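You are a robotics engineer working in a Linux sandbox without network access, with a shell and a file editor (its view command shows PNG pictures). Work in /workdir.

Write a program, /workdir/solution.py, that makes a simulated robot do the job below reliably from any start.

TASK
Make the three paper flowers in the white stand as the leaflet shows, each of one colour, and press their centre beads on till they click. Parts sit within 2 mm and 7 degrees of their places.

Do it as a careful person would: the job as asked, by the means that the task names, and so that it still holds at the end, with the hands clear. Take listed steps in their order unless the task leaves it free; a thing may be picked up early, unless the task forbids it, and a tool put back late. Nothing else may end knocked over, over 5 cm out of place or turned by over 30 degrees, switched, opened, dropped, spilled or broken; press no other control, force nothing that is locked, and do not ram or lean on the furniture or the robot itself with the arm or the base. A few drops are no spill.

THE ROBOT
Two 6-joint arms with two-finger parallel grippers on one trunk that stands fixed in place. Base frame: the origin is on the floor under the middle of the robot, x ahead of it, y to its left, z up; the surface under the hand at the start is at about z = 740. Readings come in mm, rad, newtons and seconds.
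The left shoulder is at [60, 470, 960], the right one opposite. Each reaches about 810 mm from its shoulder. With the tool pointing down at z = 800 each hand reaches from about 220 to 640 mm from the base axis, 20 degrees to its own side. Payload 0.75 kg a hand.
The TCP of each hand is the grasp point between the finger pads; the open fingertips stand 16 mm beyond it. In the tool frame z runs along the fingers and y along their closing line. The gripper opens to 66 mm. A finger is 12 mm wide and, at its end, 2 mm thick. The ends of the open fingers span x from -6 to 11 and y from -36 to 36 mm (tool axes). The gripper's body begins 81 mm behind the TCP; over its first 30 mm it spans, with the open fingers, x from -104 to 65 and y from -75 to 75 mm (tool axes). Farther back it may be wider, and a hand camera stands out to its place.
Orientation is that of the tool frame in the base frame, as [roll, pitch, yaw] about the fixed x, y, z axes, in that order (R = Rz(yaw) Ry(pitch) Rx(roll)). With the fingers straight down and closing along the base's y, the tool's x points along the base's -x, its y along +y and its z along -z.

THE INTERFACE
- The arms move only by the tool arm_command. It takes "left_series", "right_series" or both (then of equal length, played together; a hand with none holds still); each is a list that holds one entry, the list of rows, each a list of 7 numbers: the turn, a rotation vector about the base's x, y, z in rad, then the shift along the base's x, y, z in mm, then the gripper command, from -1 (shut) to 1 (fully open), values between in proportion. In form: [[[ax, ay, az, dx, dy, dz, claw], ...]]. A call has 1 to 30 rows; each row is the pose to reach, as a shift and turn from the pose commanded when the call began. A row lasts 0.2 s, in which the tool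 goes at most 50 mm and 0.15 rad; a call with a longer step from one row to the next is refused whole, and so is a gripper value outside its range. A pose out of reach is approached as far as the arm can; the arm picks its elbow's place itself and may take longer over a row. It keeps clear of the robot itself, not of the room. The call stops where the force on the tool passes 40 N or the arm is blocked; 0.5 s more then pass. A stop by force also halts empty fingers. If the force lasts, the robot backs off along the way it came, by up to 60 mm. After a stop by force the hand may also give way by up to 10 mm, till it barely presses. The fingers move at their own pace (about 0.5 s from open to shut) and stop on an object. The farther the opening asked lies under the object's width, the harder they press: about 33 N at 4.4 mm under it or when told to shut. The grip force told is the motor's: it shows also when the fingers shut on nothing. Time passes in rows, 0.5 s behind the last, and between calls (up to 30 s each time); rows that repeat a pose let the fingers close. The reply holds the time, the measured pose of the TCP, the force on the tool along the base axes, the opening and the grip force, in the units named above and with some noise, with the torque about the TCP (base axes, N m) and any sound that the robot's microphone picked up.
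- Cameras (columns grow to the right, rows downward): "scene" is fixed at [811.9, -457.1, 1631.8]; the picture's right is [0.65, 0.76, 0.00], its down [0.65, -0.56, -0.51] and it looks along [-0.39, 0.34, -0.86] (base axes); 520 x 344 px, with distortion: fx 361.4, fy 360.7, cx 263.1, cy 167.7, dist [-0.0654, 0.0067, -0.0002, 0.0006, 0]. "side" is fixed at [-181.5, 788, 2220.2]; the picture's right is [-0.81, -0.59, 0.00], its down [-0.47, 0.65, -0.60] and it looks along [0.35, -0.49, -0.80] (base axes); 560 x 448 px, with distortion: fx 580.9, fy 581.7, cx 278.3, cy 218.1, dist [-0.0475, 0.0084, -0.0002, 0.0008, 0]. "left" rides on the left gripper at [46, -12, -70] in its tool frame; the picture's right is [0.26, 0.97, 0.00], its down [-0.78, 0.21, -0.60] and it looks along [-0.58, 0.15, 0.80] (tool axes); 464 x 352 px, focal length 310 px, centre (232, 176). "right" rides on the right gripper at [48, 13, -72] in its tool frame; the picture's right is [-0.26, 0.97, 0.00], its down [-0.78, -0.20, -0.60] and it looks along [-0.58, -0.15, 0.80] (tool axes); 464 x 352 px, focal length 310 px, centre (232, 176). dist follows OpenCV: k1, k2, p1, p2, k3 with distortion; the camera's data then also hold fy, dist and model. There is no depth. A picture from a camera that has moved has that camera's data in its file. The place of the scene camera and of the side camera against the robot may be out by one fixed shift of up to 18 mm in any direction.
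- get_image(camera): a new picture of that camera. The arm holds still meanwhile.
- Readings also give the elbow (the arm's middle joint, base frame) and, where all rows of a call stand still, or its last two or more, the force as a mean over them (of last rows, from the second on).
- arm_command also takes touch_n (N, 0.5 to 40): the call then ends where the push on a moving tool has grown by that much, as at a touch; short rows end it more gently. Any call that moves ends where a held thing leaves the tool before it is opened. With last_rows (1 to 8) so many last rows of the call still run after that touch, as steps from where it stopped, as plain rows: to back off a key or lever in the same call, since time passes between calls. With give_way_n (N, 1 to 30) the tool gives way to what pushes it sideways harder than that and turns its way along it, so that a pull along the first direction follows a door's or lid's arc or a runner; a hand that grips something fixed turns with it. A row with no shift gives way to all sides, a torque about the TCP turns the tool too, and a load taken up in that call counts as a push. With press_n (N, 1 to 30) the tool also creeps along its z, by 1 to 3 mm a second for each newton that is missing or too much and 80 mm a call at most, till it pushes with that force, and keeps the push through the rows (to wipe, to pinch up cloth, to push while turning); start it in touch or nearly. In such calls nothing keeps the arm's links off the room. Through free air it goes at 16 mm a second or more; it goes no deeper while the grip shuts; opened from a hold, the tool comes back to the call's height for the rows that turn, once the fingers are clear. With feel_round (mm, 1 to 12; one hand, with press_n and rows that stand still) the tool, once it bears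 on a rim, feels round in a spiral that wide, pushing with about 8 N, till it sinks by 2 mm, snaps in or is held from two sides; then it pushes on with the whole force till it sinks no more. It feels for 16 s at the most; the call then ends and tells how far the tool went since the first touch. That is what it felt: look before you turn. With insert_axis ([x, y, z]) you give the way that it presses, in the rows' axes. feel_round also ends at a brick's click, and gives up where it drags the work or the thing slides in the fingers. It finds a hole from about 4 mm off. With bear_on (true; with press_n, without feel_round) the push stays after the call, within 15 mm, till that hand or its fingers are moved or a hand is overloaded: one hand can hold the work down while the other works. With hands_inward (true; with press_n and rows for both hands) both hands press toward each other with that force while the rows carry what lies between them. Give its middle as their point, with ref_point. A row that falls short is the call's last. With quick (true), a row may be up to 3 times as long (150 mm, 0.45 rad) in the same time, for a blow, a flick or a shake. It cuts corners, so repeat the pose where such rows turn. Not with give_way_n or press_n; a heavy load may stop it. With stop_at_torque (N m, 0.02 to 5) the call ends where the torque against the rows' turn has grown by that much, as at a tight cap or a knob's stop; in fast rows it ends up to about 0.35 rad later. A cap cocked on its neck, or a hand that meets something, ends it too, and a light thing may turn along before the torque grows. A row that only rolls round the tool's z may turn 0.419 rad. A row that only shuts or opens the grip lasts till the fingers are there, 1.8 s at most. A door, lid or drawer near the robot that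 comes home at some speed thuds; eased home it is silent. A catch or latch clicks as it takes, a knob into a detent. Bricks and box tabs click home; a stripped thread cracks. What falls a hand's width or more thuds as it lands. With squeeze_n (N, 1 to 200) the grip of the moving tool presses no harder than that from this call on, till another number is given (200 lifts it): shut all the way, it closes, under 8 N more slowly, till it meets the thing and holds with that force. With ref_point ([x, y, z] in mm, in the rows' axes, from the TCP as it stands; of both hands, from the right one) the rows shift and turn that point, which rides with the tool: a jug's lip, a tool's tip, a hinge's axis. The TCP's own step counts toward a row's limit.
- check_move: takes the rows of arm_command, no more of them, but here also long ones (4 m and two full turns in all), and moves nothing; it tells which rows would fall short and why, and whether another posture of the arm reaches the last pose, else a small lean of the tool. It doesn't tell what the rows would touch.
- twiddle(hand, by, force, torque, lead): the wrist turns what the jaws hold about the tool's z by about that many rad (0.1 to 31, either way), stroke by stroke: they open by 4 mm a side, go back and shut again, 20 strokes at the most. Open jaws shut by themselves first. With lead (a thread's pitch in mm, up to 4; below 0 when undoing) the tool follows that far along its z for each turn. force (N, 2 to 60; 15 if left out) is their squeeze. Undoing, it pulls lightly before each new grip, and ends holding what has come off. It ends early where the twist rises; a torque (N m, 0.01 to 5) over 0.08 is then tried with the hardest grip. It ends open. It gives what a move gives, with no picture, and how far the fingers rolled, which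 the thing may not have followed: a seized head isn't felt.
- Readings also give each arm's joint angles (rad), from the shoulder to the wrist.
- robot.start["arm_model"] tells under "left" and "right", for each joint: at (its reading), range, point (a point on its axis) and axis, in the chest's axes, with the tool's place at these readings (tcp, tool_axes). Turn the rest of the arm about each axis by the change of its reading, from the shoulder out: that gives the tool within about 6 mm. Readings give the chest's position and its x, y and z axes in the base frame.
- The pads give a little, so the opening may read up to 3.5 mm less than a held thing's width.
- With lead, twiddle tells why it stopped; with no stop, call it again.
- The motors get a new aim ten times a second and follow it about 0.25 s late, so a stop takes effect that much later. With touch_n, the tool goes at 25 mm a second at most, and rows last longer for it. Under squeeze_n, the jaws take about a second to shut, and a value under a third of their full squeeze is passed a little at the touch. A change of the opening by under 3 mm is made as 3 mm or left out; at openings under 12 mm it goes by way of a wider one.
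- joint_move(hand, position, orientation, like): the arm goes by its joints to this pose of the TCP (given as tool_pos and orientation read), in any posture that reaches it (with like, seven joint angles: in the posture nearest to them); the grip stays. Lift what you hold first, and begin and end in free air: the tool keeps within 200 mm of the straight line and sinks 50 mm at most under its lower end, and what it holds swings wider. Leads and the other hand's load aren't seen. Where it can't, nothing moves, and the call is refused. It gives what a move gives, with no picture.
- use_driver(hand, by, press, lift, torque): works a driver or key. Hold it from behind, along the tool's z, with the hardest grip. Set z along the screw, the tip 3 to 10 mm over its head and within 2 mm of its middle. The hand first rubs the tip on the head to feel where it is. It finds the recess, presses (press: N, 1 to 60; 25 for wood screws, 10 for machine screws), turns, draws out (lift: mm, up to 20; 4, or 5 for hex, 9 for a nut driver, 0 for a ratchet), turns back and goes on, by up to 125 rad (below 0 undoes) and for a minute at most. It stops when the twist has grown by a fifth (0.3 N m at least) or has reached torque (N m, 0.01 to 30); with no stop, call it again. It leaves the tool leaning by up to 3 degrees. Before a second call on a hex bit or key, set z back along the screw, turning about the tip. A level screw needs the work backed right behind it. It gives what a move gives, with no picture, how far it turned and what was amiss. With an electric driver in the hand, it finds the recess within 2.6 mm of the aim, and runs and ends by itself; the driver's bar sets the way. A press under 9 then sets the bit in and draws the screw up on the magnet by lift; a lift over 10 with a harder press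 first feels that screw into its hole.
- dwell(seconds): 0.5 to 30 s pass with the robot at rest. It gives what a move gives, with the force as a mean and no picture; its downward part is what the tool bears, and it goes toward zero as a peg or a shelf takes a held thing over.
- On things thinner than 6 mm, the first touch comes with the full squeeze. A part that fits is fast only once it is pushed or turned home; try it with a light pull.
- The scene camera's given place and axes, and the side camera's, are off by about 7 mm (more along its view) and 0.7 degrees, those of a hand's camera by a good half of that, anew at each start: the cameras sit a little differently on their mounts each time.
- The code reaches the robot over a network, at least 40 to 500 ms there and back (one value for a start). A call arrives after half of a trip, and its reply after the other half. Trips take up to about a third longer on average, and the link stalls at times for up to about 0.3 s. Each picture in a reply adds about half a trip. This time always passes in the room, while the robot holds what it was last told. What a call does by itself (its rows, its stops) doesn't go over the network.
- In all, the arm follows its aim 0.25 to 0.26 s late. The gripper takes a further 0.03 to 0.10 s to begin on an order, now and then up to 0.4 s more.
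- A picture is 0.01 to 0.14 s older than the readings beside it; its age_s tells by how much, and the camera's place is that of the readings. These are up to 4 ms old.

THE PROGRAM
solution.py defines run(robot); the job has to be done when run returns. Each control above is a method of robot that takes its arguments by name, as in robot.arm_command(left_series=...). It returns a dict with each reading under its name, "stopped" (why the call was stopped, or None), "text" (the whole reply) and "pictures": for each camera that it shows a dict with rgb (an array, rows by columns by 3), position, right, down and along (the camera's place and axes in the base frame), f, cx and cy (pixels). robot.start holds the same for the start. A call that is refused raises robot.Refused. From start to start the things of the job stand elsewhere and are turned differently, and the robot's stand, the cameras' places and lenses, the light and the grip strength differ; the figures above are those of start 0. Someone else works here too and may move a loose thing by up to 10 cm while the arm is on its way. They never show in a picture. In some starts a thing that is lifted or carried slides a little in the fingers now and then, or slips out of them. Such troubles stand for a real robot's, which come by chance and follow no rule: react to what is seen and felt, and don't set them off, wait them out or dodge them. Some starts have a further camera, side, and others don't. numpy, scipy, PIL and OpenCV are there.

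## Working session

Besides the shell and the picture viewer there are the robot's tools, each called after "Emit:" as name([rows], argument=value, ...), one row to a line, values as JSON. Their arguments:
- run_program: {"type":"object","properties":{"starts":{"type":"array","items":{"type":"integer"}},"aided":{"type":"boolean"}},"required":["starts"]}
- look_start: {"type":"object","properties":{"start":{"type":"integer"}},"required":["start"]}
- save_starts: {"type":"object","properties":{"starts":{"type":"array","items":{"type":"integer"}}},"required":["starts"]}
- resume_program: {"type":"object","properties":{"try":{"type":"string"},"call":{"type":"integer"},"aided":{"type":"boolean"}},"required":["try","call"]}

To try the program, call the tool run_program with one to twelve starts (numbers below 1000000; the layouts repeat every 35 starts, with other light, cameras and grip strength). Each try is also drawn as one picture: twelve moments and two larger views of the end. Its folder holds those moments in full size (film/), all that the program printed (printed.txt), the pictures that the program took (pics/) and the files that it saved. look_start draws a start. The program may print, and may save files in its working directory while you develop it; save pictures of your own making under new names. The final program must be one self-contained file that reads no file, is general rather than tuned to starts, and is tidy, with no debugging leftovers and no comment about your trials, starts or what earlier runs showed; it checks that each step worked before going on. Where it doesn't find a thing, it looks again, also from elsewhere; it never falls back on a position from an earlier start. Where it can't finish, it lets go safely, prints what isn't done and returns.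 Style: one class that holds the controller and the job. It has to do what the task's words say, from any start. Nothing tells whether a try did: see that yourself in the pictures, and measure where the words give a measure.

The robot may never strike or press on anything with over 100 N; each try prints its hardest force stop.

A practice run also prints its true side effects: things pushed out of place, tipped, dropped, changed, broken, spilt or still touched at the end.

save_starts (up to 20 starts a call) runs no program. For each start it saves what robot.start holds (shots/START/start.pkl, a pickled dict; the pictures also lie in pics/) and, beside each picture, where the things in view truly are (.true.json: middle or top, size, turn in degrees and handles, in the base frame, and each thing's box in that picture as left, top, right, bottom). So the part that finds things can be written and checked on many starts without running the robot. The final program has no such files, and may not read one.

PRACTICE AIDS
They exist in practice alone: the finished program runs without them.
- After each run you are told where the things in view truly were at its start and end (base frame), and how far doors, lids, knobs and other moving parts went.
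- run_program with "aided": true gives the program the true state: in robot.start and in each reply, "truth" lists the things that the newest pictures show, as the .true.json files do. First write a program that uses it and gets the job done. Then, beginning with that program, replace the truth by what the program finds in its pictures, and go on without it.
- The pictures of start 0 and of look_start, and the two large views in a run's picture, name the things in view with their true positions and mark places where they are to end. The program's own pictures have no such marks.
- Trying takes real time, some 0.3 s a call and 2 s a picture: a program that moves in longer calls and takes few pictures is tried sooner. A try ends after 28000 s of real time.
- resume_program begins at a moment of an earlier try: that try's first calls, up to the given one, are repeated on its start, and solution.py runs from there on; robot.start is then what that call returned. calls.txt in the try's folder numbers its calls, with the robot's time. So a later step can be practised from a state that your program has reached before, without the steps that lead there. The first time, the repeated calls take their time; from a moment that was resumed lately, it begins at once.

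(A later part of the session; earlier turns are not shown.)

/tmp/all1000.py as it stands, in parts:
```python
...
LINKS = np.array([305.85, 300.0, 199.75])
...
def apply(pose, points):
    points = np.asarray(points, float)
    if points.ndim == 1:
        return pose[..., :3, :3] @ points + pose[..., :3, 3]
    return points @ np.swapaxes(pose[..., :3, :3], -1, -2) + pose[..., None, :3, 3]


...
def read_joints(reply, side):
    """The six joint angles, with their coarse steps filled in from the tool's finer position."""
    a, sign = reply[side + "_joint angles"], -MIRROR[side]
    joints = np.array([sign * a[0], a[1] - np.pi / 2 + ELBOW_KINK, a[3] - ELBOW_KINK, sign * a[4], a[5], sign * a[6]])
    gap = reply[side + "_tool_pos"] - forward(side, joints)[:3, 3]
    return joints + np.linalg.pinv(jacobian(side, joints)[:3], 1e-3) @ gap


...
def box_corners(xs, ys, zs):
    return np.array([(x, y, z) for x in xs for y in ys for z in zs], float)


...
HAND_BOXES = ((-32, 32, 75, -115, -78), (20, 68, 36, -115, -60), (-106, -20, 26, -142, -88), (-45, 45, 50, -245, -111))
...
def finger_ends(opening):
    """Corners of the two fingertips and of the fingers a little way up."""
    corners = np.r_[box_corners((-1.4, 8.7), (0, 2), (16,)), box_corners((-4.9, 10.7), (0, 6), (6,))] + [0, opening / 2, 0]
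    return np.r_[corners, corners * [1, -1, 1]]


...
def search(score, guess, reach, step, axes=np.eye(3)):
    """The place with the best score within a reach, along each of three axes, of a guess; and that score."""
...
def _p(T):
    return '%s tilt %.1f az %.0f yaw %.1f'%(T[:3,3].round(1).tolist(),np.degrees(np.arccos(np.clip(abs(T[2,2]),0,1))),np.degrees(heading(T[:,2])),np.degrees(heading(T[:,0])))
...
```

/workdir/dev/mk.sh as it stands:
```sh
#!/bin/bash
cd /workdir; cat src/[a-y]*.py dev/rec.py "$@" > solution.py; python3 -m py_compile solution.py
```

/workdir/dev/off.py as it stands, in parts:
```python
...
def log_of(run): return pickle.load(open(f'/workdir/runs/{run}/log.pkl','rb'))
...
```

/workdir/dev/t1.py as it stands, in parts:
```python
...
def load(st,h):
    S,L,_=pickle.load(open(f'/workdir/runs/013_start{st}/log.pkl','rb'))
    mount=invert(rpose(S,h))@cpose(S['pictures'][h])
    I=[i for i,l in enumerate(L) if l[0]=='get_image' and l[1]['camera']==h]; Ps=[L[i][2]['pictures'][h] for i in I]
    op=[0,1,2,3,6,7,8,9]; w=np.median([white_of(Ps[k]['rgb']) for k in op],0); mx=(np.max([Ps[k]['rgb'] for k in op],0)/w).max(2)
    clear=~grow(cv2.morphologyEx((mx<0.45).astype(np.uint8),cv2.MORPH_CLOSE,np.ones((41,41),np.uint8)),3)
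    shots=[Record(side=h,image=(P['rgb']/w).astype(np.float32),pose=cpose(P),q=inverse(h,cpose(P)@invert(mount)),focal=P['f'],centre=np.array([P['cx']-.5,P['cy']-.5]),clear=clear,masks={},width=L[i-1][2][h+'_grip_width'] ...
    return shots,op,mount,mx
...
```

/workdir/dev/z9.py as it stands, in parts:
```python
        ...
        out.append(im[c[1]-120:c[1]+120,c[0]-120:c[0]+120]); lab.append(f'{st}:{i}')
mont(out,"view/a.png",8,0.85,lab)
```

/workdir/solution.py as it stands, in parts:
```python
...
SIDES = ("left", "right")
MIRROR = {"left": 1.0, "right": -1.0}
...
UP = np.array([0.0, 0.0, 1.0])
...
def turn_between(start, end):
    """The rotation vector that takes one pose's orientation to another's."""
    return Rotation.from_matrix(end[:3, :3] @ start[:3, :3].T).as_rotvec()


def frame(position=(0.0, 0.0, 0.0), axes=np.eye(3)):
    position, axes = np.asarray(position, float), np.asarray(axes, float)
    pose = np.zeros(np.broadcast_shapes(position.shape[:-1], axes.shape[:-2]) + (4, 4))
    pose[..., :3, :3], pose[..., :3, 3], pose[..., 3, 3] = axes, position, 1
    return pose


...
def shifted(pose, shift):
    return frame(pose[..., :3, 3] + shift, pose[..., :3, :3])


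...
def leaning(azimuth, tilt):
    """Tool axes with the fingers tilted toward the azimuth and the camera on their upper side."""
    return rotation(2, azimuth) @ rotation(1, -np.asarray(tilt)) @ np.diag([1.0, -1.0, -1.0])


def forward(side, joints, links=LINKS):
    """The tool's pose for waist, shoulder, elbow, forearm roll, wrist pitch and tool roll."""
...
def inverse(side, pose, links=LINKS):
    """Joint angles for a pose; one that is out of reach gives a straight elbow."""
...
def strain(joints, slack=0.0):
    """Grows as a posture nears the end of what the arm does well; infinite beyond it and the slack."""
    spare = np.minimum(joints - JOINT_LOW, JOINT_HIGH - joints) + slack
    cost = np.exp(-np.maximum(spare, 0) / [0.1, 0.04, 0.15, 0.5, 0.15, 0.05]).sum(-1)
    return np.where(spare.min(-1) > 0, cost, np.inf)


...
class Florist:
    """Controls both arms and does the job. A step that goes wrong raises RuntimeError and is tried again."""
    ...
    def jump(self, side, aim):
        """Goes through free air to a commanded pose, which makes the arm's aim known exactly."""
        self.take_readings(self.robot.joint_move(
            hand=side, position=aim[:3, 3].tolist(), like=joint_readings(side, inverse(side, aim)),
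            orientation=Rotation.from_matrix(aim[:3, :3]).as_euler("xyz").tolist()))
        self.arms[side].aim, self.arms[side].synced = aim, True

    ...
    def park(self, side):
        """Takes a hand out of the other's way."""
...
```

```bash
cd /workdir && grep -h "out of reach" runs/02[56]*/trace.txt | sed -E 's/.*\(row [0-9]+: ([^;]*);.*/\1/' | sort | uniq -c; grep -l check_move runs/*/solution.py | head; cat > dev/p1.py <<'EOF'
def run(robot):
    import pickle,time
    F=Florist(robot); rng=np.random.default_rng(1); out=[]; t0=time.time()
    for side in SIDES: F.park(side)
    for side in ('right','left'):
        m=MIRROR[side]; a=F.arms[side]
        F.jump(side,frame([430,200*m,1020],leaning(-m*np.pi/2,0.4)))
        n=0
        while n<(220 if side=='right' else 60) and time.time()-t0<420:
            y=m*rng.uniform(-120,460); z=rng.choice([760,770,800,850,900,1000]); az=rng.uniform(-np.pi,np.pi); tilt=np.radians(rng.uniform(-50,65))
            R=leaning(az,tilt); xs=np.arange(480,150,-15.); P=frame(np.c_[xs,0*xs+y,0*xs+z],R); Q=inverse(side,P); ok=np.isfinite(strain(Q,0.05))
            if ok.sum()<12 or not ok[8]: continue
            k0=np.argmax(ok); k1=k0+np.argmin(np.r_[ok[k0:],False]); P=P[k0:k1]
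            if len(P)<8: continue
            q0=inverse(side,a.aim); q1=inverse(side,shifted(P[0],0*UP)); pre=forward(side,np.linspace(q0,q1,9)[1:-1])
            rows=[[*map(float,turn_between(a.aim,T)),*map(float,T[:3,3]-a.aim[:3,3]),1.0] for T in [*pre,*P]]
            try: r=robot.check_move(**{side+'_series':[rows]}); txt=r['text']
            except robot.Refused as e: txt='REFUSED '+str(e)
            out.append((side,np.array([*pre,*P]),txt)); n+=1
            if n<3: print(txt[:900], list(r))
        F.park(side)
    pickle.dump(out,open('probe.pkl','wb')); print(len(out),time.time()-t0)
EOF
cp solution.py /tmp/sol026.py; dev/mk.sh dev/p1.py
```

```text
      2 joint 2 at its end (1 is at the shoulder)
     24 the arm would meet the robot's body
```

Emit:
run_program(starts=[0])

```text
start 0: the program ran to its end; ended at 103 s after 286 calls; force stops 0; side effects: none; picture: runs/027_start0/film.png
truly, at the start (base frame, mm): white flower stand middle [457.0, -30.0, 763.0], turned -87.0 degrees; moss card middle [382.0, -300.0, 757.0], turned -90.0 degrees; flower stem middle [585.0, -385.0, 811.0], turned -90.0 degrees; leaf collar middle [693.0, -280.0, 744.0], turned -164.0 degrees; large petal cup middle [471.0, 254.0, 754.0], turned 89.0 degrees; middle petal cup middle [413.0, 342.0, 754.0], turned -77.0 degrees; small petal cup middle [631.0, 329.0, 754.0], turned 91.0 degrees; flower stem middle [515.0, -385.0, 811.0], turned -90.0 degrees; leaf collar middle [515.0, -300.0, 752.0], turned -90.0 degrees; large petal cup middle [610.0, 73.0, 746.0], turned 174.0 degrees; middle petal cup middle [458.0, 143.0, 754.0], turned -44.0 degrees; small petal cup middle [408.0, 260.0, 754.0], turned -49.0 degrees; flower stem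 middle [445.0, -385.0, 811.0], turned -90.0 degrees; leaf collar middle [502.0, -227.0, 752.0], turned 176.0 degrees; large petal cup middle [377.0, 130.0, 751.0], turned 54.0 degrees; middle petal cup middle [584.0, 249.0, 754.0], turned -55.0 degrees
truly, at the end (base frame, mm): white flower stand middle [457.0, -30.0, 763.0], turned -87.0 degrees; moss card middle [382.0, -300.0, 757.0], turned -90.0 degrees; flower stem middle [585.0, -385.0, 811.0], turned -90.0 degrees; leaf collar middle [693.0, -280.0, 744.0], turned -164.0 degrees; large petal cup middle [471.0, 254.0, 754.0], turned 89.0 degrees; middle petal cup middle [413.0, 342.0, 754.0], turned -77.0 degrees; small petal cup middle [631.0, 329.0, 754.0], turned 91.0 degrees; flower stem middle [515.0, -385.0, 811.0], turned -90.0 degrees; leaf collar middle [515.0, -300.0, 752.0], turned -90.0 degrees; large petal cup middle [610.0, 73.0, 746.0], turned 174.0 degrees; middle petal cup middle [458.0, 143.0, 754.0], turned -44.0 degrees; small petal cup middle [408.0, 260.0, 754.0], turned -49.0 degrees; flower stem middle [445.0, -385.0, 811.0], turned -90.0 degrees; leaf collar middle [502.0, -227.0, 752.0], turned 176.0 degrees; large petal cup middle [377.0, 130.0, 751.0], turned 54.0 degrees; middle petal cup middle [584.0, 249.0, 754.0], turned -55.0 degrees
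right hand would fall short: row 6, 7, 8, 9, 10, 11, 12, 13, 14, 15, 16, 17, 18, 19, 20, 21, 22, 23, 24, 25, 26, 27, 28, 29 (row 6: joint 6 at its end (1 is at the shoulder); short by 9.0 mm and 2.129 rad; another posture of the arm reaches the last pose) ['stopped', 'text', 'right hand would fall short', 'pictures']
right hand would fall short: row 23, 24 (row 23: the arm would meet the robot's body; short by 11.0 mm and 0.0 rad; no clear posture reaches the last pose from here; it does with the tool turned by [-0.052, 0.262, 0.0] rad about the base axes) ['stopped', 'text', 'right hand would fall short', 'pictures']
left hand would fall short: row 8, 9, 10, 11, 12, 13, 14, 15, 16, 17, 18, 19, 20, 21, 22, 23, 24, 25, 26, 27, 28, 29 (row 8: joint 6 at its end (1 is at the shoulder); short by 5.0 mm and 1.745 rad; another posture of the arm reaches the last pose) ['stopped', 'text', 'left hand would fall short', 'pictures']
left hand would fall short: row 8, 9, 10, 11, 12, 13, 14, 15, 16, 17, 18, 19, 20, 21, 22, 23, 24, 25, 26, 27, 28 (row 8: joint 6 at its end (1 is at the shoulder); short by 12.0 mm and 2.112 rad; another posture of the arm reaches the last pose) ['stopped', 'text', 'left hand would fall short', 'pictures']
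280 293.6009752750397
```

```bash
cd /workdir; cat > dev/y4.py <<'EOF'
exec(open('/workdir/dev/off.py').read())
import re
D=pickle.load(open('runs/027_start0/probe.pkl','rb'))
C=Counter()
for side,P,txt in D:
    m=re.search(r'\(row (\d+): ([^;]*); short by ([\d.]+) mm and ([\d.]+)',txt)
    if not m: C[txt[:50]]+=1; continue
    C[m[2]]+=1
    k=int(m[1])-1
    if 'body' in m[2]:
        T=P[k]; q=inverse(side,T); w=apply(T,[0,0,-LINKS[2]])
        print(side[0],k,len(P),_p(T),'short',m[3],m[4],'wrist',w.round(),'q',q)
print(C)
EOF
python3 dev/y4.py | cut -c1-200
```

```text
r 22 24 [180.0, -117.3, 850.0] tilt 36.7 az -170 yaw -170.1 short 11.0 0.0 wrist [ 297.  -97. 1010.] q [ 1.   -0.85  1.49  0.46  1.41  0.64]
r 23 29 [240.0, -55.9, 760.0] tilt 3.6 az 48 yaw -131.7 short 6.0 0.0 wrist [232. -65. 959.] q [ 1.17 -0.75  1.52 -0.03  0.74  0.35]
r 23 29 [240.0, -176.3, 770.0] tilt 33.0 az -89 yaw 91.1 short 15.0 0.0 wrist [238. -68. 938.] q [ 1.15 -0.7   1.51 -0.24  1.29  2.84]
r 22 29 [255.0, -355.4, 760.0] tilt 28.0 az -77 yaw 103.4 short 9.0 0.0 wrist [ 233. -264.  936.] q [ 0.87 -1.    2.22 -0.59  0.75  2.72]
r 28 29 [165.0, -376.0, 900.0] tilt 4.3 az 136 yaw 135.6 short 10.0 0.0 wrist [ 176. -386. 1099.] q [ 0.63 -1.98  2.47  0.08  1.09  1.36]
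r 17 22 [225.0, 32.7, 760.0] tilt 1.4 az -38 yaw 142.1 short 13.0 0.0 wrist [221.  36. 960.] q [ 1.26 -0.5   1.01 -0.03  1.07  1.94]
r 26 29 [195.0, -221.9, 800.0] tilt 27.4 az -171 yaw -171.2 short 5.0 0.0 wrist [ 286. -208.  977.] q [ 0.86 -1.    1.92  0.35  1.05  0.47]
r 22 29 [255.0, -362.1, 770.0] tilt 31.1 az -63 yaw 117.2 short 16.0 0.0 wrist [ 208. -270.  941.] q [ 0.93 -1.05  2.29 -0.76  0.74  2.7 ]
r 26 28 [180.0, 16.4, 850.0] tilt 19.8 az 2 yaw -177.9 short 4.0 0.0 wrist [ 112.   14. 1038.] q [ 1.46 -0.77  1.24 -0.39  1.08  1.61]
r 22 26 [210.0, -124.3, 800.0] tilt 22.8 az -142 yaw -141.9 short 7.0 0.0 wrist [271. -76. 984.] q [ 1.08 -0.79  1.48  0.16  1.25  0.33]
r 25 29 [210.0, -144.4, 770.0] tilt 33.5 az 122 yaw 122.3 short 16.0 0.0 wrist [ 269. -238.  936.] q [ 0.84 -0.94  2.05  1.16  0.62  0.81]
r 23 27 [240.0, -329.3, 760.0] tilt 18.7 az 93 yaw 93.3 short 12.0 0.0 wrist [ 244. -393.  949.] q [ 0.4  -1.15  2.47  1.15  0.34  0.8 ]
r 28 29 [165.0, -412.3, 900.0] tilt 7.5 az 68 yaw 68.3 short 17.0 0.0 wrist [ 155. -437. 1098.] q [ 0.34 -2.19  2.57  0.11  1.11  2.24]
r 24 29 [225.0, -173.5, 800.0] tilt 16.1 az -77 yaw 102.6 short 17.0 0.0 wrist [ 213. -120.  992.] q [ 1.16 -0.96  1.77 -0.2   0.99  2.64]
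r 22 24 [255.0, -445.3, 760.0] tilt 10.0 az 70 yaw 69.7 short 4.0 0.0 wrist [ 243. -478.  957.] q [-0.04 -1.22  2.53  0.69  0.26  1.22]
r 16 22 [240.0, 3.3, 760.0] tilt 8.6 az -87 yaw 93.0 short 15.0 0.0 wrist [238.  33. 957.] q [ 1.23 -0.48  0.98 -0.06  1.21  2.77]
r 23 29 [240.0, -45.6, 760.0] tilt 0.9 az 89 yaw 89.4 short 14.0 0.0 wrist [240. -49. 960.] q [ 1.17 -0.7   1.43  0.01  0.83  2.74]
r 25 29 [210.0, -1.4, 800.0] tilt 15.1 az 6 yaw -173.9 short 9.0 0.0 wrist [158.  -7. 993.] q [ 1.36 -0.73  1.34 -0.32  0.9   1.45]
r 23 24 [240.0, -231.0, 770.0] tilt 19.2 az 84 yaw 83.6 short 17.0 0.0 wrist [ 233. -296.  959.] q [ 0.79 -1.13  2.31  1.04  0.24  1.47]
r 27 29 [180.0, -432.2, 900.0] tilt 8.7 az -124 yaw -124.4 short 15.0 0.0 wrist [ 197. -407. 1097.] q [ 0.43 -1.94  2.46 -0.08  1.19 -0.5 ]
r 21 24 [195.0, -191.4, 770.0] tilt 59.7 az 165 yaw 164.6 short 10.0 0.0 wrist [ 361. -237.  871.] q [ 0.66 -0.63  1.74  0.79  1.35  0.37]
r 23 29 [240.0, -120.5, 760.0] tilt 13.6 az -42 yaw 138.4 short 13.0 0.0 wrist [205. -89. 954.] q [ 1.21 -0.81  1.67 -0.3   0.82  2.15]
r 25 28 [195.0, -387.2, 800.0] tilt 56.6 az -150 yaw -150.5 short 17.0 0.0 wrist [ 340. -305.  910.] q [ 0.53 -0.83  1.99  0.01  1.39  0.01]
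r 18 23 [225.0, 101.4, 760.0] tilt 40.5 az 111 yaw 110.7 short 10.0 0.0 wrist [271. -20. 912.] q [ 1.13 -0.5   1.2   1.02  0.58  1.54]
r 24 28 [225.0, -410.9, 760.0] tilt 31.2 az -111 yaw 69.4 short 15.0 0.0 wrist [ 261. -314.  931.] q [ 0.66 -1.    2.27 -0.38  0.82  2.93]
r 27 29 [180.0, -213.9, 850.0] tilt 2.7 az 168 yaw 168.0 short 15.0 0.0 wrist [ 189. -216. 1050.] q [ 1.1  -1.34  2.11  0.06  0.82  1.27]
r 25 28 [195.0, 89.7, 850.0] tilt 34.2 az 76 yaw -103.9 short 18.0 0.0 wrist [ 168.  -19. 1015.] q [ 1.34 -0.8   1.38 -0.01  0.39  0.02]
r 23 28 [225.0, -193.9, 800.0] tilt 39.5 az -103 yaw -103.3 short 6.0 0.0 wrist [254. -70. 954.] q [ 1.12 -0.72  1.49 -0.14  1.48 -0.16]
r 19 23 [210.0, 90.0, 800.0] tilt 43.5 az 118 yaw 117.9 short 13.0 0.0 wrist [274. -31. 945.] q [ 1.12 -0.6   1.27  1.05  0.69  1.42]
r 24 27 [225.0, -415.9, 770.0] tilt 0.8 az -122 yaw -122.2 short 18.0 0.0 wrist [ 227. -413.  970.] q [ 0.33 -1.3   2.55 -0.03  0.33 -0.66]
r 22 25 [195.0, -46.2, 760.0] tilt 24.3 az 166 yaw 166.2 short 4.0 0.0 wrist [275. -66. 942.] q [ 1.08 -0.67  1.43  0.5   0.98  1.  ]
r 25 29 [210.0, -445.0, 850.0] tilt 20.6 az -119 yaw -118.7 short 4.0 0.0 wrist [ 244. -383. 1037.] q [ 0.44 -1.54  2.41 -0.25  1.01 -0.47]
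r 21 29 [270.0, -301.3, 760.0] tilt 44.3 az -48 yaw 132.5 short 16.0 0.0 wrist [ 176. -198.  903.] q [ 1.17 -0.84  2.1  -0.91  0.94  2.79]
r 26 29 [195.0, -107.0, 850.0] tilt 18.2 az 57 yaw -123.2 short 16.0 0.0 wrist [ 161. -159. 1040.] q [ 1.26 -1.21  1.97 -0.17  0.51  0.4 ]
r 22 29 [255.0, -252.9, 760.0] tilt 27.3 az -47 yaw 133.2 short 15.0 0.0 wrist [ 192. -186.  937.] q [ 1.13 -0.94  2.05 -0.66  0.76  2.51]
r 22 29 [255.0, -89.5, 800.0] tilt 49.8 az -27 yaw 153.3 short 16.0 0.0 wrist [119. -21. 929.] q [ 1.44 -0.65  1.45 -0.85  1.28  2.38]
r 22 27 [225.0, -90.6, 800.0] tilt 14.6 az -105 yaw -105.3 short 8.0 0.0 wrist [238. -42. 993.] q [ 1.18 -0.76  1.39 -0.03  1.19 -0.11]
r 24 29 [225.0, -88.3, 770.0] tilt 7.4 az 31 yaw -148.6 short 15.0 0.0 wrist [ 203. -102.  968.] q [ 1.2  -0.87  1.72 -0.13  0.62  0.76]
r 22 23 [255.0, -337.3, 770.0] tilt 39.1 az 81 yaw -98.7 short 7.0 0.0 wrist [ 236. -462.  925.] q [ 0.05 -1.04  2.54  1.68  0.67 -3.03]
r 25 29 [210.0, -406.8, 850.0] tilt 29.6 az -88 yaw 91.8 short 4.0 0.0 wrist [ 207. -308. 1024.] q [ 0.83 -1.45  2.37 -0.4   1.07  2.65]
r 24 26 [225.0, -357.0, 770.0] tilt 9.0 az -131 yaw 48.8 short 10.0 0.0 wrist [ 246. -333.  967.] q [ 0.63 -1.19  2.36 -0.06  0.55  2.98]
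r 24 29 [225.0, -180.3, 760.0] tilt 10.4 az -134 yaw -133.7 short 8.0 0.0 wrist [ 250. -154.  956.] q [ 1.03 -0.9   1.83  0.05  0.81  0.18]
r 25 29 [210.0, -194.7, 850.0] tilt 0.0 az 74 yaw -105.7 short 5.0 0.0 wrist [ 210. -195. 1050.] q [ 1.07 -1.27  2.01  0.    0.83 -0.23]
r 25 28 [210.0, -419.5, 850.0] tilt 5.6 az 81 yaw 81.2 short 13.0 0.0 wrist [ 207. -439. 1049.] q [ 0.21 -1.78  2.56  0.13  0.76  1.84]
r 25 29 [210.0, -93.6, 770.0] tilt 22.7 az 149 yaw 149.3 short 4.0 0.0 wrist [ 276. -133.  954.] q [ 1.   -0.82  1.7   0.57  0.8   1.11]
r 20 24 [210.0, -168.4, 770.0] tilt 44.5 az -115 yaw -115.1 short 17.0 0.0 wrist [269. -42. 913.] q [ 1.12 -0.55  1.32 -0.01  1.58 -0.01]
r 23 29 [240.0, -75.4, 760.0] tilt 9.6 az 79 yaw -101.4 short 16.0 0.0 wrist [ 233. -108.  957.] q [ 1.12 -0.83  1.69  0.08  0.54 -0.31]
r 23 25 [240.0, -326.7, 800.0] tilt 31.3 az 81 yaw -98.6 short 5.0 0.0 wrist [ 225. -429.  971.] q [ 0.24 -1.32  2.57  1.42  0.51 -2.51]
r 23 26 [195.0, -93.8, 770.0] tilt 49.1 az 146 yaw 146.1 short 16.0 0.0 wrist [ 320. -178.  901.] q [ 0.84 -0.7   1.72  1.05  1.04  0.64]
r 26 29 [195.0, -414.6, 850.0] tilt 17.8 az 157 yaw 156.6 short 5.0 0.0 wrist [ 251. -439. 1040.] q [ 0.16 -1.58  2.44  0.2   0.99  0.44]
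r 24 29 [225.0, -171.3, 770.0] tilt 10.3 az -143 yaw -143.1 short 4.0 0.0 wrist [ 253. -150.  967.] q [ 1.03 -0.91  1.81  0.09  0.84  0.32]
r 22 29 [255.0, -3.1, 770.0] tilt 27.0 az 57 yaw -123.0 short 12.0 0.0 wrist [206. -79. 948.] q [ 1.21 -0.77  1.62 -0.37  0.28  0.55]
r 26 29 [195.0, -216.6, 850.0] tilt 25.0 az -67 yaw 113.1 short 18.0 0.0 wrist [ 162. -139. 1031.] q [ 1.27 -1.14  1.9  -0.3   1.17  2.61]
r 26 29 [195.0, -216.1, 850.0] tilt 10.3 az -138 yaw -137.9 short 14.0 0.0 wrist [ 222. -192. 1047.] q [ 1.04 -1.24  1.98  0.06  1.    0.27]
r 25 29 [210.0, -343.5, 800.0] tilt 62.5 az 141 yaw 140.8 short 5.0 0.0 wrist [ 347. -455.  892.] q [ 0.05 -0.81  2.12  0.67  1.29  0.18]
r 24 29 [225.0, -93.3, 770.0] tilt 0.2 az -140 yaw -140.1 short 13.0 0.0 wrist [225. -93. 970.] q [ 1.16 -0.84  1.65  0.    0.76  0.46]
r 23 29 [240.0, -348.1, 770.0] tilt 47.7 az -96 yaw -95.5 short 9.0 0.0 wrist [ 254. -201.  904.] q [ 0.95 -0.8   1.96 -0.41  1.2  -0.22]
r 25 29 [210.0, -421.1, 770.0] tilt 44.5 az -122 yaw -121.6 short 12.0 0.0 wrist [ 283. -302.  912.] q [ 0.65 -0.9   2.17 -0.3   1.06 -0.12]
r 27 29 [180.0, -394.4, 900.0] tilt 1.3 az 156 yaw 156.0 short 5.0 0.0 wrist [ 184. -396. 1100.] q [ 0.54 -1.97  2.47  0.02  1.09  0.95]
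r 24 28 [225.0, -380.9, 800.0] tilt 0.2 az -50 yaw 130.2 short 8.0 0.0 wrist [ 224. -380. 1000.] q [ 0.5  -1.43  2.5  -0.01  0.5   1.38]
r 17 25 [270.0, 99.5, 760.0] tilt 44.8 az 13 yaw -167.1 short 12.0 0.0 wrist [133.  68. 902.] q [ 1.44 -0.34  0.9  -0.95  0.94  1.77]
r 23 28 [225.0, -64.8, 800.0] tilt 7.5 az -94 yaw 85.8 short 10.0 0.0 wrist [227. -39. 998.] q [ 1.2  -0.77  1.4  -0.04  1.07  2.87]
r 24 28 [225.0, -385.3, 800.0] tilt 3.0 az 133 yaw 132.6 short 6.0 0.0 wrist [ 232. -393.  999.] q [ 0.42 -1.43  2.49  0.1   0.52  1.16]
r 26 29 [195.0, -315.2, 850.0] tilt 45.1 az -113 yaw -113.3 short 17.0 0.0 wrist [ 251. -185.  991.] q [ 0.98 -1.04  1.93 -0.13  1.46 -0.12]
r 22 24 [255.0, -443.7, 760.0] tilt 18.7 az -46 yaw 133.9 short 6.0 0.0 wrist [ 210. -397.  949.] q [ 0.45 -1.19  2.58 -1.34  0.32  2.56]
r 24 28 [225.0, -356.1, 770.0] tilt 23.9 az 108 yaw 108.4 short 12.0 0.0 wrist [ 251. -433.  953.] q [ 0.19 -1.18  2.49  0.95  0.51  0.54]
r 26 29 [195.0, -416.1, 850.0] tilt 61.9 az -124 yaw -123.8 short 8.0 0.0 wrist [ 293. -270.  944.] q [ 0.71 -0.97  2.08 -0.24  1.53 -0.12]
r 25 29 [210.0, -409.7, 760.0] tilt 61.9 az -127 yaw -127.1 short 5.0 0.0 wrist [ 316. -269.  854.] q [ 0.66 -0.64  1.94 -0.23  1.35 -0.07]
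r 18 27 [285.0, -34.0, 760.0] tilt 47.3 az -34 yaw 145.7 short 6.0 0.0 wrist [164.  49. 896.] q [ 1.37 -0.37  0.99 -0.76  1.41  2.28]
r 22 29 [255.0, -346.1, 760.0] tilt 61.1 az -85 yaw -84.9 short 7.0 0.0 wrist [ 239. -172.  857.] q [ 1.03 -0.63  1.86 -0.56  1.35 -0.2 ]
r 24 29 [225.0, -110.2, 800.0] tilt 1.2 az 76 yaw -104.1 short 13.0 0.0 wrist [ 224. -114. 1000.] q [ 1.14 -0.95  1.73  0.01  0.78 -0.19]
r 22 25 [195.0, -297.1, 760.0] tilt 58.8 az -141 yaw -140.8 short 13.0 0.0 wrist [ 327. -189.  864.] q [ 0.81 -0.6   1.7   0.11  1.49  0.06]
r 27 29 [180.0, -270.4, 850.0] tilt 8.8 az -178 yaw -178.0 short 9.0 0.0 wrist [ 211. -269. 1047.] q [ 0.93 -1.43  2.23  0.16  0.87  0.79]
r 26 28 [195.0, -301.3, 850.0] tilt 31.2 az 93 yaw 93.1 short 19.0 0.0 wrist [ 201. -404. 1021.] q [ 0.44 -1.63  2.58  0.96  0.63  1.16]
r 27 29 [180.0, -393.3, 900.0] tilt 2.3 az -28 yaw 151.9 short 5.0 0.0 wrist [ 173. -390. 1100.] q [ 0.62 -2.    2.48 -0.04  1.07  1.13]
r 22 25 [255.0, -380.0, 760.0] tilt 48.0 az 75 yaw 75.5 short 18.0 0.0 wrist [ 218. -524.  894.] q [-0.33 -0.86  2.54  1.6   0.84 -0.15]
r 22 29 [255.0, -134.2, 770.0] tilt 21.9 az 17 yaw -163.0 short 15.0 0.0 wrist [ 184. -156.  955.] q [ 1.2  -0.95  1.96 -0.77  0.43  1.59]
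r 19 24 [225.0, -6.2, 770.0] tilt 4.2 az -135 yaw -134.9 short 12.0 0.0 wrist [235.   4. 969.] q [ 1.22 -0.6   1.17  0.03  1.07  0.41]
r 20 29 [285.0, -279.0, 770.0] tilt 56.6 az -58 yaw -58.0 short 5.0 0.0 wrist [ 197. -138.  880.] q [ 1.18 -0.69  1.84 -0.79  1.26 -0.36]
r 24 29 [225.0, -276.4, 770.0] tilt 18.5 az -104 yaw -103.6 short 16.0 0.0 wrist [ 240. -215.  959.] q [ 0.96 -1.01  2.06 -0.16  0.83 -0.25]
r 26 29 [195.0, -445.8, 850.0] tilt 45.2 az 116 yaw 115.7 short 17.0 0.0 wrist [ 256. -573.  991.] q [-0.49 -1.31  2.38  0.47  1.21  0.31]
r 26 29 [195.0, -181.5, 770.0] tilt 39.9 az 152 yaw 151.9 short 13.0 0.0 wrist [ 308. -242.  923.] q [ 0.74 -0.85  1.95  0.84  0.94  0.56]
r 27 29 [180.0, -68.4, 850.0] tilt 24.0 az 20 yaw -160.3 short 13.0 0.0 wrist [ 103.  -96. 1032.] q [ 1.46 -1.06  1.77 -0.56  0.75  1.51]
r 15 29 [360.0, -94.3, 770.0] tilt 63.5 az -16 yaw -15.6 short 8.0 0.0 wrist [188. -46. 859.] q [ 1.28 -0.49  1.45 -1.31  1.19 -0.67]
r 26 29 [195.0, -393.5, 770.0] tilt 26.8 az 163 yaw 163.3 short 5.0 0.0 wrist [ 281. -419.  948.] q [ 0.23 -1.11  2.37  0.33  0.75  0.22]
r 26 28 [195.0, -420.6, 850.0] tilt 1.1 az 43 yaw 43.0 short 14.0 0.0 wrist [ 192. -423. 1050.] q [ 0.34 -1.83  2.58  0.01  0.8   2.72]
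r 27 29 [180.0, -382.1, 850.0] tilt 12.4 az 166 yaw 166.5 short 16.0 0.0 wrist [ 222. -392. 1045.] q [ 0.45 -1.65  2.47  0.17  0.92  0.57]
r 24 25 [225.0, -441.4, 850.0] tilt 3.3 az 16 yaw 16.3 short 5.0 0.0 wrist [ 214. -445. 1049.] q [ 0.16 -1.76  2.54  0.01  0.73  3.01]
r 23 29 [240.0, -89.5, 770.0] tilt 10.4 az -54 yaw 125.7 short 7.0 0.0 wrist [219. -60. 966.] q [ 1.2  -0.76  1.52 -0.19  0.93  2.27]
l 24 29 [225.0, 205.0, 770.0] tilt 25.2 az 110 yaw 109.5 short 12.0 0.0 wrist [253. 125. 951.] q [-1.06 -0.82  1.72  0.08  1.11  0.12]
l 16 21 [225.0, -93.1, 770.0] tilt 14.1 az -97 yaw -96.6 short 13.0 0.0 wrist [231. -45. 964.] q [-1.25 -0.46  0.92 -0.13  0.89 -2.63]
l 23 25 [240.0, 125.7, 760.0] tilt 3.0 az -71 yaw -71.0 short 16.0 0.0 wrist [237. 136. 959.] q [-1.08 -0.88  1.79 -0.01  0.61 -2.98]
l 25 27 [210.0, 353.8, 850.0] tilt 35.8 az -97 yaw -97.5 short 4.0 0.0 wrist [ 225.  470. 1012.] q [-0.   -1.55  2.56 -0.86  0.87 -0.77]
l 24 26 [225.0, 436.3, 770.0] tilt 15.3 az -97 yaw -97.3 short 17.0 0.0 wrist [232. 489. 963.] q [ 0.11 -1.26  2.56 -0.68  0.42 -0.69]
l 25 29 [210.0, 195.6, 850.0] tilt 34.8 az -90 yaw 90.1 short 5.0 0.0 wrist [ 210.  310. 1014.] q [-0.82 -1.41  2.38 -1.28  0.42  1.9 ]
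l 25 29 [210.0, 276.9, 800.0] tilt 23.9 az -0 yaw 179.9 short 14.0 0.0 wrist [129. 277. 983.] q [-1.23 -1.31  2.45  0.98  0.48 -2.12]
l 22 28 [255.0, 404.3, 800.0] tilt 62.7 az -79 yaw -79.3 short 15.0 0.0 wrist [222. 579. 891.] q [ 0.59 -0.86  2.44 -1.17  1.09  0.02]
l 24 28 [225.0, 337.4, 770.0] tilt 41.2 az -105 yaw -104.6 short 16.0 0.0 wrist [258. 465. 920.] q [-0.03 -1.01  2.46 -1.22  0.75 -0.17]
l 24 27 [195.0, 150.1, 850.0] tilt 26.5 az 139 yaw 139.3 short 10.0 0.0 wrist [ 263.   92. 1029.] q [-1.08 -0.92  1.54 -0.16  1.39 -0.3 ]
l 23 29 [240.0, 172.2, 800.0] tilt 34.2 az 74 yaw -106.2 short 10.0 0.0 wrist [209.  64. 965.] q [-1.22 -0.78  1.55  0.35  1.31 -2.69]
l 28 29 [165.0, 415.9, 1000.0] tilt 45.5 az 8 yaw -172.3 short 17.0 0.0 wrist [  24.  397. 1140.] q [-2.03 -2.36  2.48  0.67  1.89 -2.1 ]
l 28 29 [165.0, 375.0, 900.0] tilt 38.1 az 54 yaw -126.0 short 8.0 0.0 wrist [  93.  275. 1057.] q [-1.41 -1.63  2.4   0.47  1.33 -2.59]
l 25 28 [210.0, 427.5, 850.0] tilt 5.5 az -95 yaw -94.9 short 9.0 0.0 wrist [ 212.  447. 1049.] q [-0.15 -1.77  2.55 -0.14  0.79 -1.54]
l 22 29 [255.0, 315.9, 770.0] tilt 34.1 az 33 yaw -146.9 short 16.0 0.0 wrist [161. 255. 935.] q [-1.13 -1.04  2.33  1.07  0.69 -2.69]
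l 22 25 [255.0, 420.4, 770.0] tilt 27.0 az -76 yaw 104.2 short 6.0 0.0 wrist [233. 508. 948.] q [ 0.22 -1.17  2.55 -1.23  0.5   2.72]
l 27 29 [180.0, 425.3, 850.0] tilt 56.3 az 144 yaw 144.0 short 15.0 0.0 wrist [315. 328. 961.] q [-0.51 -1.05  2.14  0.1   1.47  0.06]
l 16 24 [270.0, 189.9, 760.0] tilt 32.6 az -19 yaw 160.7 short 6.0 0.0 wrist [168. 225. 928.] q [-1.15 -0.97  2.22  1.78  0.41 -2.53]
l 26 29 [195.0, 336.6, 850.0] tilt 6.3 az 153 yaw 153.5 short 8.0 0.0 wrist [ 215.  327. 1049.] q [-0.75 -1.56  2.37 -0.04  0.87 -0.26]
l 28 29 [165.0, 386.6, 900.0] tilt 19.1 az 7 yaw -172.9 short 6.0 0.0 wrist [ 100.  378. 1089.] q [-1.16 -2.17  2.6   0.36  1.08 -1.44]
l 21 29 [270.0, 102.2, 800.0] tilt 33.9 az 9 yaw -170.6 short 5.0 0.0 wrist [160.  84. 966.] q [-1.32 -0.86  1.7   0.83  0.86 -2.08]
l 26 29 [195.0, 314.6, 850.0] tilt 28.5 az 138 yaw 137.7 short 11.0 0.0 wrist [ 266.  250. 1025.] q [-0.82 -1.24  2.08 -0.04  1.23 -0.06]
l 26 29 [195.0, 306.6, 800.0] tilt 29.0 az 166 yaw 166.0 short 7.0 0.0 wrist [289. 283. 975.] q [-0.68 -1.09  2.12 -0.24  1.02 -0.26]
Counter({"the arm would meet the robot's body": 112, 'joint 6 at its end (1 is at the shoulder)': 95, 'every row is in reach': 67, 'joint 4 at its end (1 is at the shoulder)': 3, 'joint 2 at its end (
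```

```bash
cd /workdir && cat > dev/y5.py <<'EOF'
exec(open('/workdir/dev/off.py').read())
import re
D=pickle.load(open('runs/027_start0/probe.pkl','rb'))
B=[];OK=[]
for side,P,txt in D:
    m=re.search(r'\(row (\d+): ([^;]*); short by ([\d.]+) mm and ([\d.]+)',txt)
    if not m: OK+=[(side,T) for T in P[7:]]; continue
    k=int(m[1])-1
    if 'body' in m[2] and k>7: B.append((side,shifted(P[k],[float(m[3]),0,0]),66)); OK+=[(side,T) for T in P[7:k]]
n0=len(B)
for run in glob.glob('runs/026_*'):
    _,log,notes=log_of(run[5:])
    for l in log:
        if not isinstance(l[2],str) and "meet the robot" in l[2]['text']:
            side=[a for a in l[1] if 'series' in a][0][:-7]; B.append((side,forward(side,read_joints(l[2],side)),l[2][side+'_grip_width']))
pickle.dump((B,OK,n0),open('/tmp/body.pkl','wb'))
def dense(x0,x1,h,z0,z1):
    g=box_corners(np.linspace(x0,x1,9),np.linspace(-h,h,9),np.linspace(z0,z1,9)); return g
parts={'tips':None,'roots':None}
for i,(side,T,w) in enumerate(B):
    L={'tip':np.r_[finger_ends(w)],'root':dense(-19,29,w/2+37,-80,-32),**{n:dense(*b) for n,b in zip(('slide','cam','brk','wrist'),HAND_BOXES)}}
    if i>=n0 or i%4==0:
      print(i,side[0],_p(T)[:44].ljust(44),' '.join('%s %3.0f,%3.0f'%(n,*apply(T,p)[np.argmin(apply(T,p)@[1,0,.7])][[0,2]]) for n,p in L.items()))
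EOF
python3 dev/y5.py | cut -c1-200
```

```text
0 r [191.0, -117.3, 850.0] tilt 36.7 az -170 yaw tip 169,842 root 175,893 slide 199,932 cam 166,939 brk 254,909 wrist 212,966
4 r [175.0, -376.0, 900.0] tilt 4.3 az 136 yaw 1 tip 143,885 root 107,934 slide 104,980 cam 105,965 brk 176,986 wrist 114,1014
8 r [184.0, 16.4, 850.0] tilt 19.8 az 2 yaw -177 tip 180,832 root 143,870 slide 125,913 cam  98,883 brk 172,940 wrist 102,939
12 r [182.0, -412.3, 900.0] tilt 7.5 az 68 yaw 68 tip 150,884 root 108,929 slide  97,973 cam 153,962 brk 115,973 wrist 114,1004
16 r [254.0, -45.6, 760.0] tilt 0.9 az 89 yaw 89. tip 219,744 root 184,792 slide 179,837 cam 218,820 brk 227,846 wrist 203,870
20 r [205.0, -191.4, 770.0] tilt 59.7 az 165 yaw  tip 183,761 root 222,770 slide 266,782 cam 236,818 brk 323,723 wrist 306,787
24 r [240.0, -410.9, 760.0] tilt 31.2 az -111 yaw tip 207,742 root 189,772 slide 194,810 cam 238,776 brk 226,846 wrist 227,832
28 r [223.0, 90.0, 800.0] tilt 43.5 az 118 yaw 11 tip 187,787 root 178,810 slide 193,835 cam 204,857 brk 264,791 wrist 230,850
32 r [286.0, -301.3, 760.0] tilt 44.3 az -48 yaw  tip 255,748 root 205,763 slide 178,793 cam 198,755 brk 235,837 wrist 175,808
36 r [233.0, -90.6, 800.0] tilt 14.6 az -105 yaw  tip 196,787 root 160,838 slide 158,884 cam 185,875 brk 219,880 wrist 181,919
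40 r [235.0, -357.0, 770.0] tilt 9.0 az -131 yaw  tip 206,754 root 173,805 slide 166,852 cam 227,826 brk 156,874 wrist 180,887
44 r [214.0, -93.6, 770.0] tilt 22.7 az 149 yaw 1 tip 184,759 root 166,811 slide 176,854 cam 162,852 brk 246,844 wrist 190,890
48 r [211.0, -93.8, 770.0] tilt 49.1 az 146 yaw 1 tip 177,766 root 176,813 slide 201,845 cam 192,861 brk 263,813 wrist 228,877
52 r [213.0, -216.6, 850.0] tilt 25.0 az -67 yaw  tip 174,840 root 133,867 slide 120,907 cam 146,876 brk 182,938 wrist 133,932
56 r [249.0, -348.1, 770.0] tilt 47.7 az -96 yaw  tip 210,762 root 183,777 slide 182,799 cam 216,825 brk 236,751 wrist 210,811
60 r [282.0, 99.5, 760.0] tilt 44.8 az 13 yaw -16 tip 270,748 root 191,796 slide 164,819 cam 148,794 brk 192,875 wrist  71,902
64 r [261.0, -443.7, 760.0] tilt 18.7 az -46 yaw  tip 227,751 root 184,781 slide 169,824 cam 177,795 brk 236,850 wrist 171,851
68 r [291.0, -34.0, 760.0] tilt 47.3 az -34 yaw 1 tip 267,748 root 187,793 slide 161,815 cam 163,788 brk 201,871 wrist  89,893
72 r [189.0, -270.4, 850.0] tilt 8.8 az -178 yaw  tip 177,836 root 163,886 slide 167,932 cam 130,920 brk 221,934 wrist 160,967
76 r [270.0, -134.2, 770.0] tilt 21.9 az 17 yaw - tip 251,760 root 212,789 slide 192,830 cam 178,800 brk 249,859 wrist 176,856
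80 r [212.0, -445.8, 850.0] tilt 45.2 az 116 yaw  tip 176,838 root 165,859 slide 178,882 cam 192,906 brk 248,837 wrist 215,896
84 r [200.0, -393.5, 770.0] tilt 26.8 az 163 yaw  tip 176,760 root 169,812 slide 185,854 cam 157,854 brk 248,840 wrist 195,889
88 r [247.0, -89.5, 770.0] tilt 10.4 az -54 yaw 1 tip 215,753 root 170,796 slide 160,841 cam 172,817 brk 228,860 wrist 169,871
92 l [214.0, 353.8, 850.0] tilt 35.8 az -97 yaw - tip 178,836 root 149,865 slide 149,895 cam 181,910 brk 206,859 wrist 178,914
96 l [270.0, 404.3, 800.0] tilt 62.7 az -79 yaw - tip 232,793 root 194,798 slide 181,807 cam 226,845 brk 221,746 wrist 199,811
100 l [182.0, 415.9, 1000.0] tilt 45.5 az 8 yaw -1 tip 174,988 root  96,1035 slide  68,1058 cam  49,1032 brk  92,1114 wrist -29,1140
104 l [261.0, 420.4, 770.0] tilt 27.0 az -76 yaw 1 tip 227,752 root 183,785 slide 173,825 cam 205,793 brk 230,858 wrist 190,849
108 l [171.0, 386.6, 900.0] tilt 19.1 az 7 yaw -17 tip 164,882 root 125,921 slide 106,963 cam  83,934 brk 158,990 wrist  87,990
112 r [323.7, 43.7, 787.4] tilt 26.4 az 4 yaw -6.3 tip 320,778 root 288,803 slide 255,838 cam 312,847 brk 188,818 wrist 231,864
113 r [323.8, 43.6, 787.1] tilt 26.4 az 4 yaw -6.5 tip 320,777 root 288,803 slide 255,837 cam 312,847 brk 188,818 wrist 231,863
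114 r [323.5, 39.9, 786.9] tilt 26.3 az 4 yaw -6.2 tip 319,777 root 288,803 slide 255,838 cam 312,847 brk 188,818 wrist 231,863
115 r [326.5, 40.3, 785.0] tilt 27.2 az 6 yaw -6.5 tip 322,774 root 290,799 slide 258,833 cam 315,844 brk 191,813 wrist 233,859
116 l [314.0, 111.5, 795.8] tilt 27.8 az 21 yaw 19 tip 299,789 root 260,816 slide 228,851 cam 292,859 brk 179,825 wrist 211,874
117 l [314.4, 112.7, 795.9] tilt 27.8 az 22 yaw 19 tip 299,789 root 260,816 slide 228,851 cam 293,859 brk 179,825 wrist 212,874
118 l [315.1, 112.2, 795.5] tilt 27.8 az 22 yaw 19 tip 300,788 root 261,816 slide 229,851 cam 293,858 brk 180,824 wrist 212,873
119 r [306.9, 122.2, 796.0] tilt 32.8 az 34 yaw 38 tip 283,787 root 238,810 slide 205,842 cam 271,856 brk 182,812 wrist 197,863
120 r [306.9, 122.2, 795.6] tilt 32.8 az 34 yaw 38 tip 283,787 root 238,810 slide 205,841 cam 271,856 brk 182,811 wrist 197,863
121 r [307.2, 122.9, 797.7] tilt 32.9 az 35 yaw 38 tip 283,789 root 238,812 slide 206,843 cam 271,858 brk 183,813 wrist 198,865
122 r [305.8, 122.3, 801.2] tilt 32.9 az 34 yaw 38 tip 282,792 root 237,815 slide 204,847 cam 270,861 brk 181,817 wrist 196,868
123 r [317.2, 66.1, 807.4] tilt 32.6 az 3 yaw -5.7 tip 315,797 root 281,820 slide 244,851 cam 300,866 brk 179,823 wrist 217,873
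124 r [317.2, 66.2, 807.3] tilt 32.6 az 3 yaw -5.6 tip 315,797 root 281,819 slide 244,850 cam 300,866 brk 179,823 wrist 217,873
125 r [317.2, 66.2, 807.2] tilt 32.6 az 4 yaw -5.4 tip 315,797 root 281,819 slide 245,850 cam 300,866 brk 179,823 wrist 217,873
126 r [323.0, 65.3, 804.3] tilt 32.8 az 4 yaw -5.9 tip 320,794 root 286,816 slide 250,847 cam 305,863 brk 185,820 wrist 222,870
127 r [302.4, -52.5, 870.1] tilt 58.3 az -22 yaw - tip 301,863 root 215,897 slide 169,905 cam 208,948 brk 128,855 wrist  69,962
128 r [300.4, -52.2, 870.7] tilt 58.1 az -21 yaw - tip 299,863 root 213,897 slide 167,905 cam 206,949 brk 126,856 wrist  66,962
129 r [305.2, -53.0, 875.1] tilt 60.5 az -21 yaw - tip 304,868 root 217,899 slide 170,905 cam 208,950 brk 132,853 wrist  68,957
130 r [304.9, -53.9, 874.2] tilt 60.3 az -21 yaw - tip 304,867 root 217,898 slide 170,905 cam 208,949 brk 131,853 wrist  68,957
131 l [323.3, -17.3, 793.7] tilt 29.0 az 3 yaw 2.0 tip 320,786 root 288,813 slide 255,847 cam 310,856 brk 187,820 wrist 228,869
132 l [324.2, -13.6, 792.8] tilt 28.9 az 3 yaw 3.4 tip 321,785 root 288,812 slide 254,846 cam 311,855 brk 188,819 wrist 228,868
133 l [322.1, -16.3, 795.0] tilt 29.1 az 3 yaw 4.8 tip 318,787 root 285,813 slide 251,847 cam 308,857 brk 185,820 wrist 225,869
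134 l [320.1, -15.0, 796.8] tilt 29.2 az 4 yaw 4.3 tip 316,789 root 283,815 slide 249,849 cam 306,859 brk 183,822 wrist 223,872
```

```bash
cd /workdir && cat > dev/y6.py <<'EOF'
exec(open('/workdir/dev/off.py').read())
B,OK,n0=pickle.load(open('/tmp/body.pkl','rb'))
def dense(x0,x1,h,z0,z1): return box_corners(np.linspace(x0,x1,7),np.linspace(-h,h,7),np.linspace(z0,z1,7))
def L(w): return [finger_ends(w),dense(-19,29,w/2+37,-80,-32),*[dense(*b) for b in HAND_BOXES]]
import matplotlib
EOF
cat >> dev/y6.py <<'EOF'
EOF
sed -i '/import matplotlib/d' dev/y6.py; cat >> dev/y6.py <<'EOF'
im=np.full((900,900,3),255,np.uint8)
cols=[(0,0,255),(0,160,0),(255,0,0),(200,0,200),(0,160,200),(120,120,120)]
for i,(side,T,w) in enumerate(B):
    for c,p in zip(cols,L(w)):
        P=apply(T,p)[:,[0,2]]; px=np.c_[(P[:,0]-0)*3,(1000-P[:,1])*3].astype(np.int32)
        cv2.polylines(im,[cv2.convexHull(px)],True,c,1+(i>=n0))
for x in range(0,300,20): cv2.line(im,(x*3,0),(x*3,900),(200,200,200),1); cv2.putText(im,str(x),(x*3,895),0,.35,(0,0,0))
for z in range(700,1000,20): cv2.line(im,(0,(1000-z)*3),(900,(1000-z)*3),(200,200,200),1); cv2.putText(im,str(z),(0,(1000-z)*3),0,.35,(0,0,0))
cv2.imwrite('view/a.png',im)
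EOF
python3 dev/y6.py
```

```text
(no output)
```

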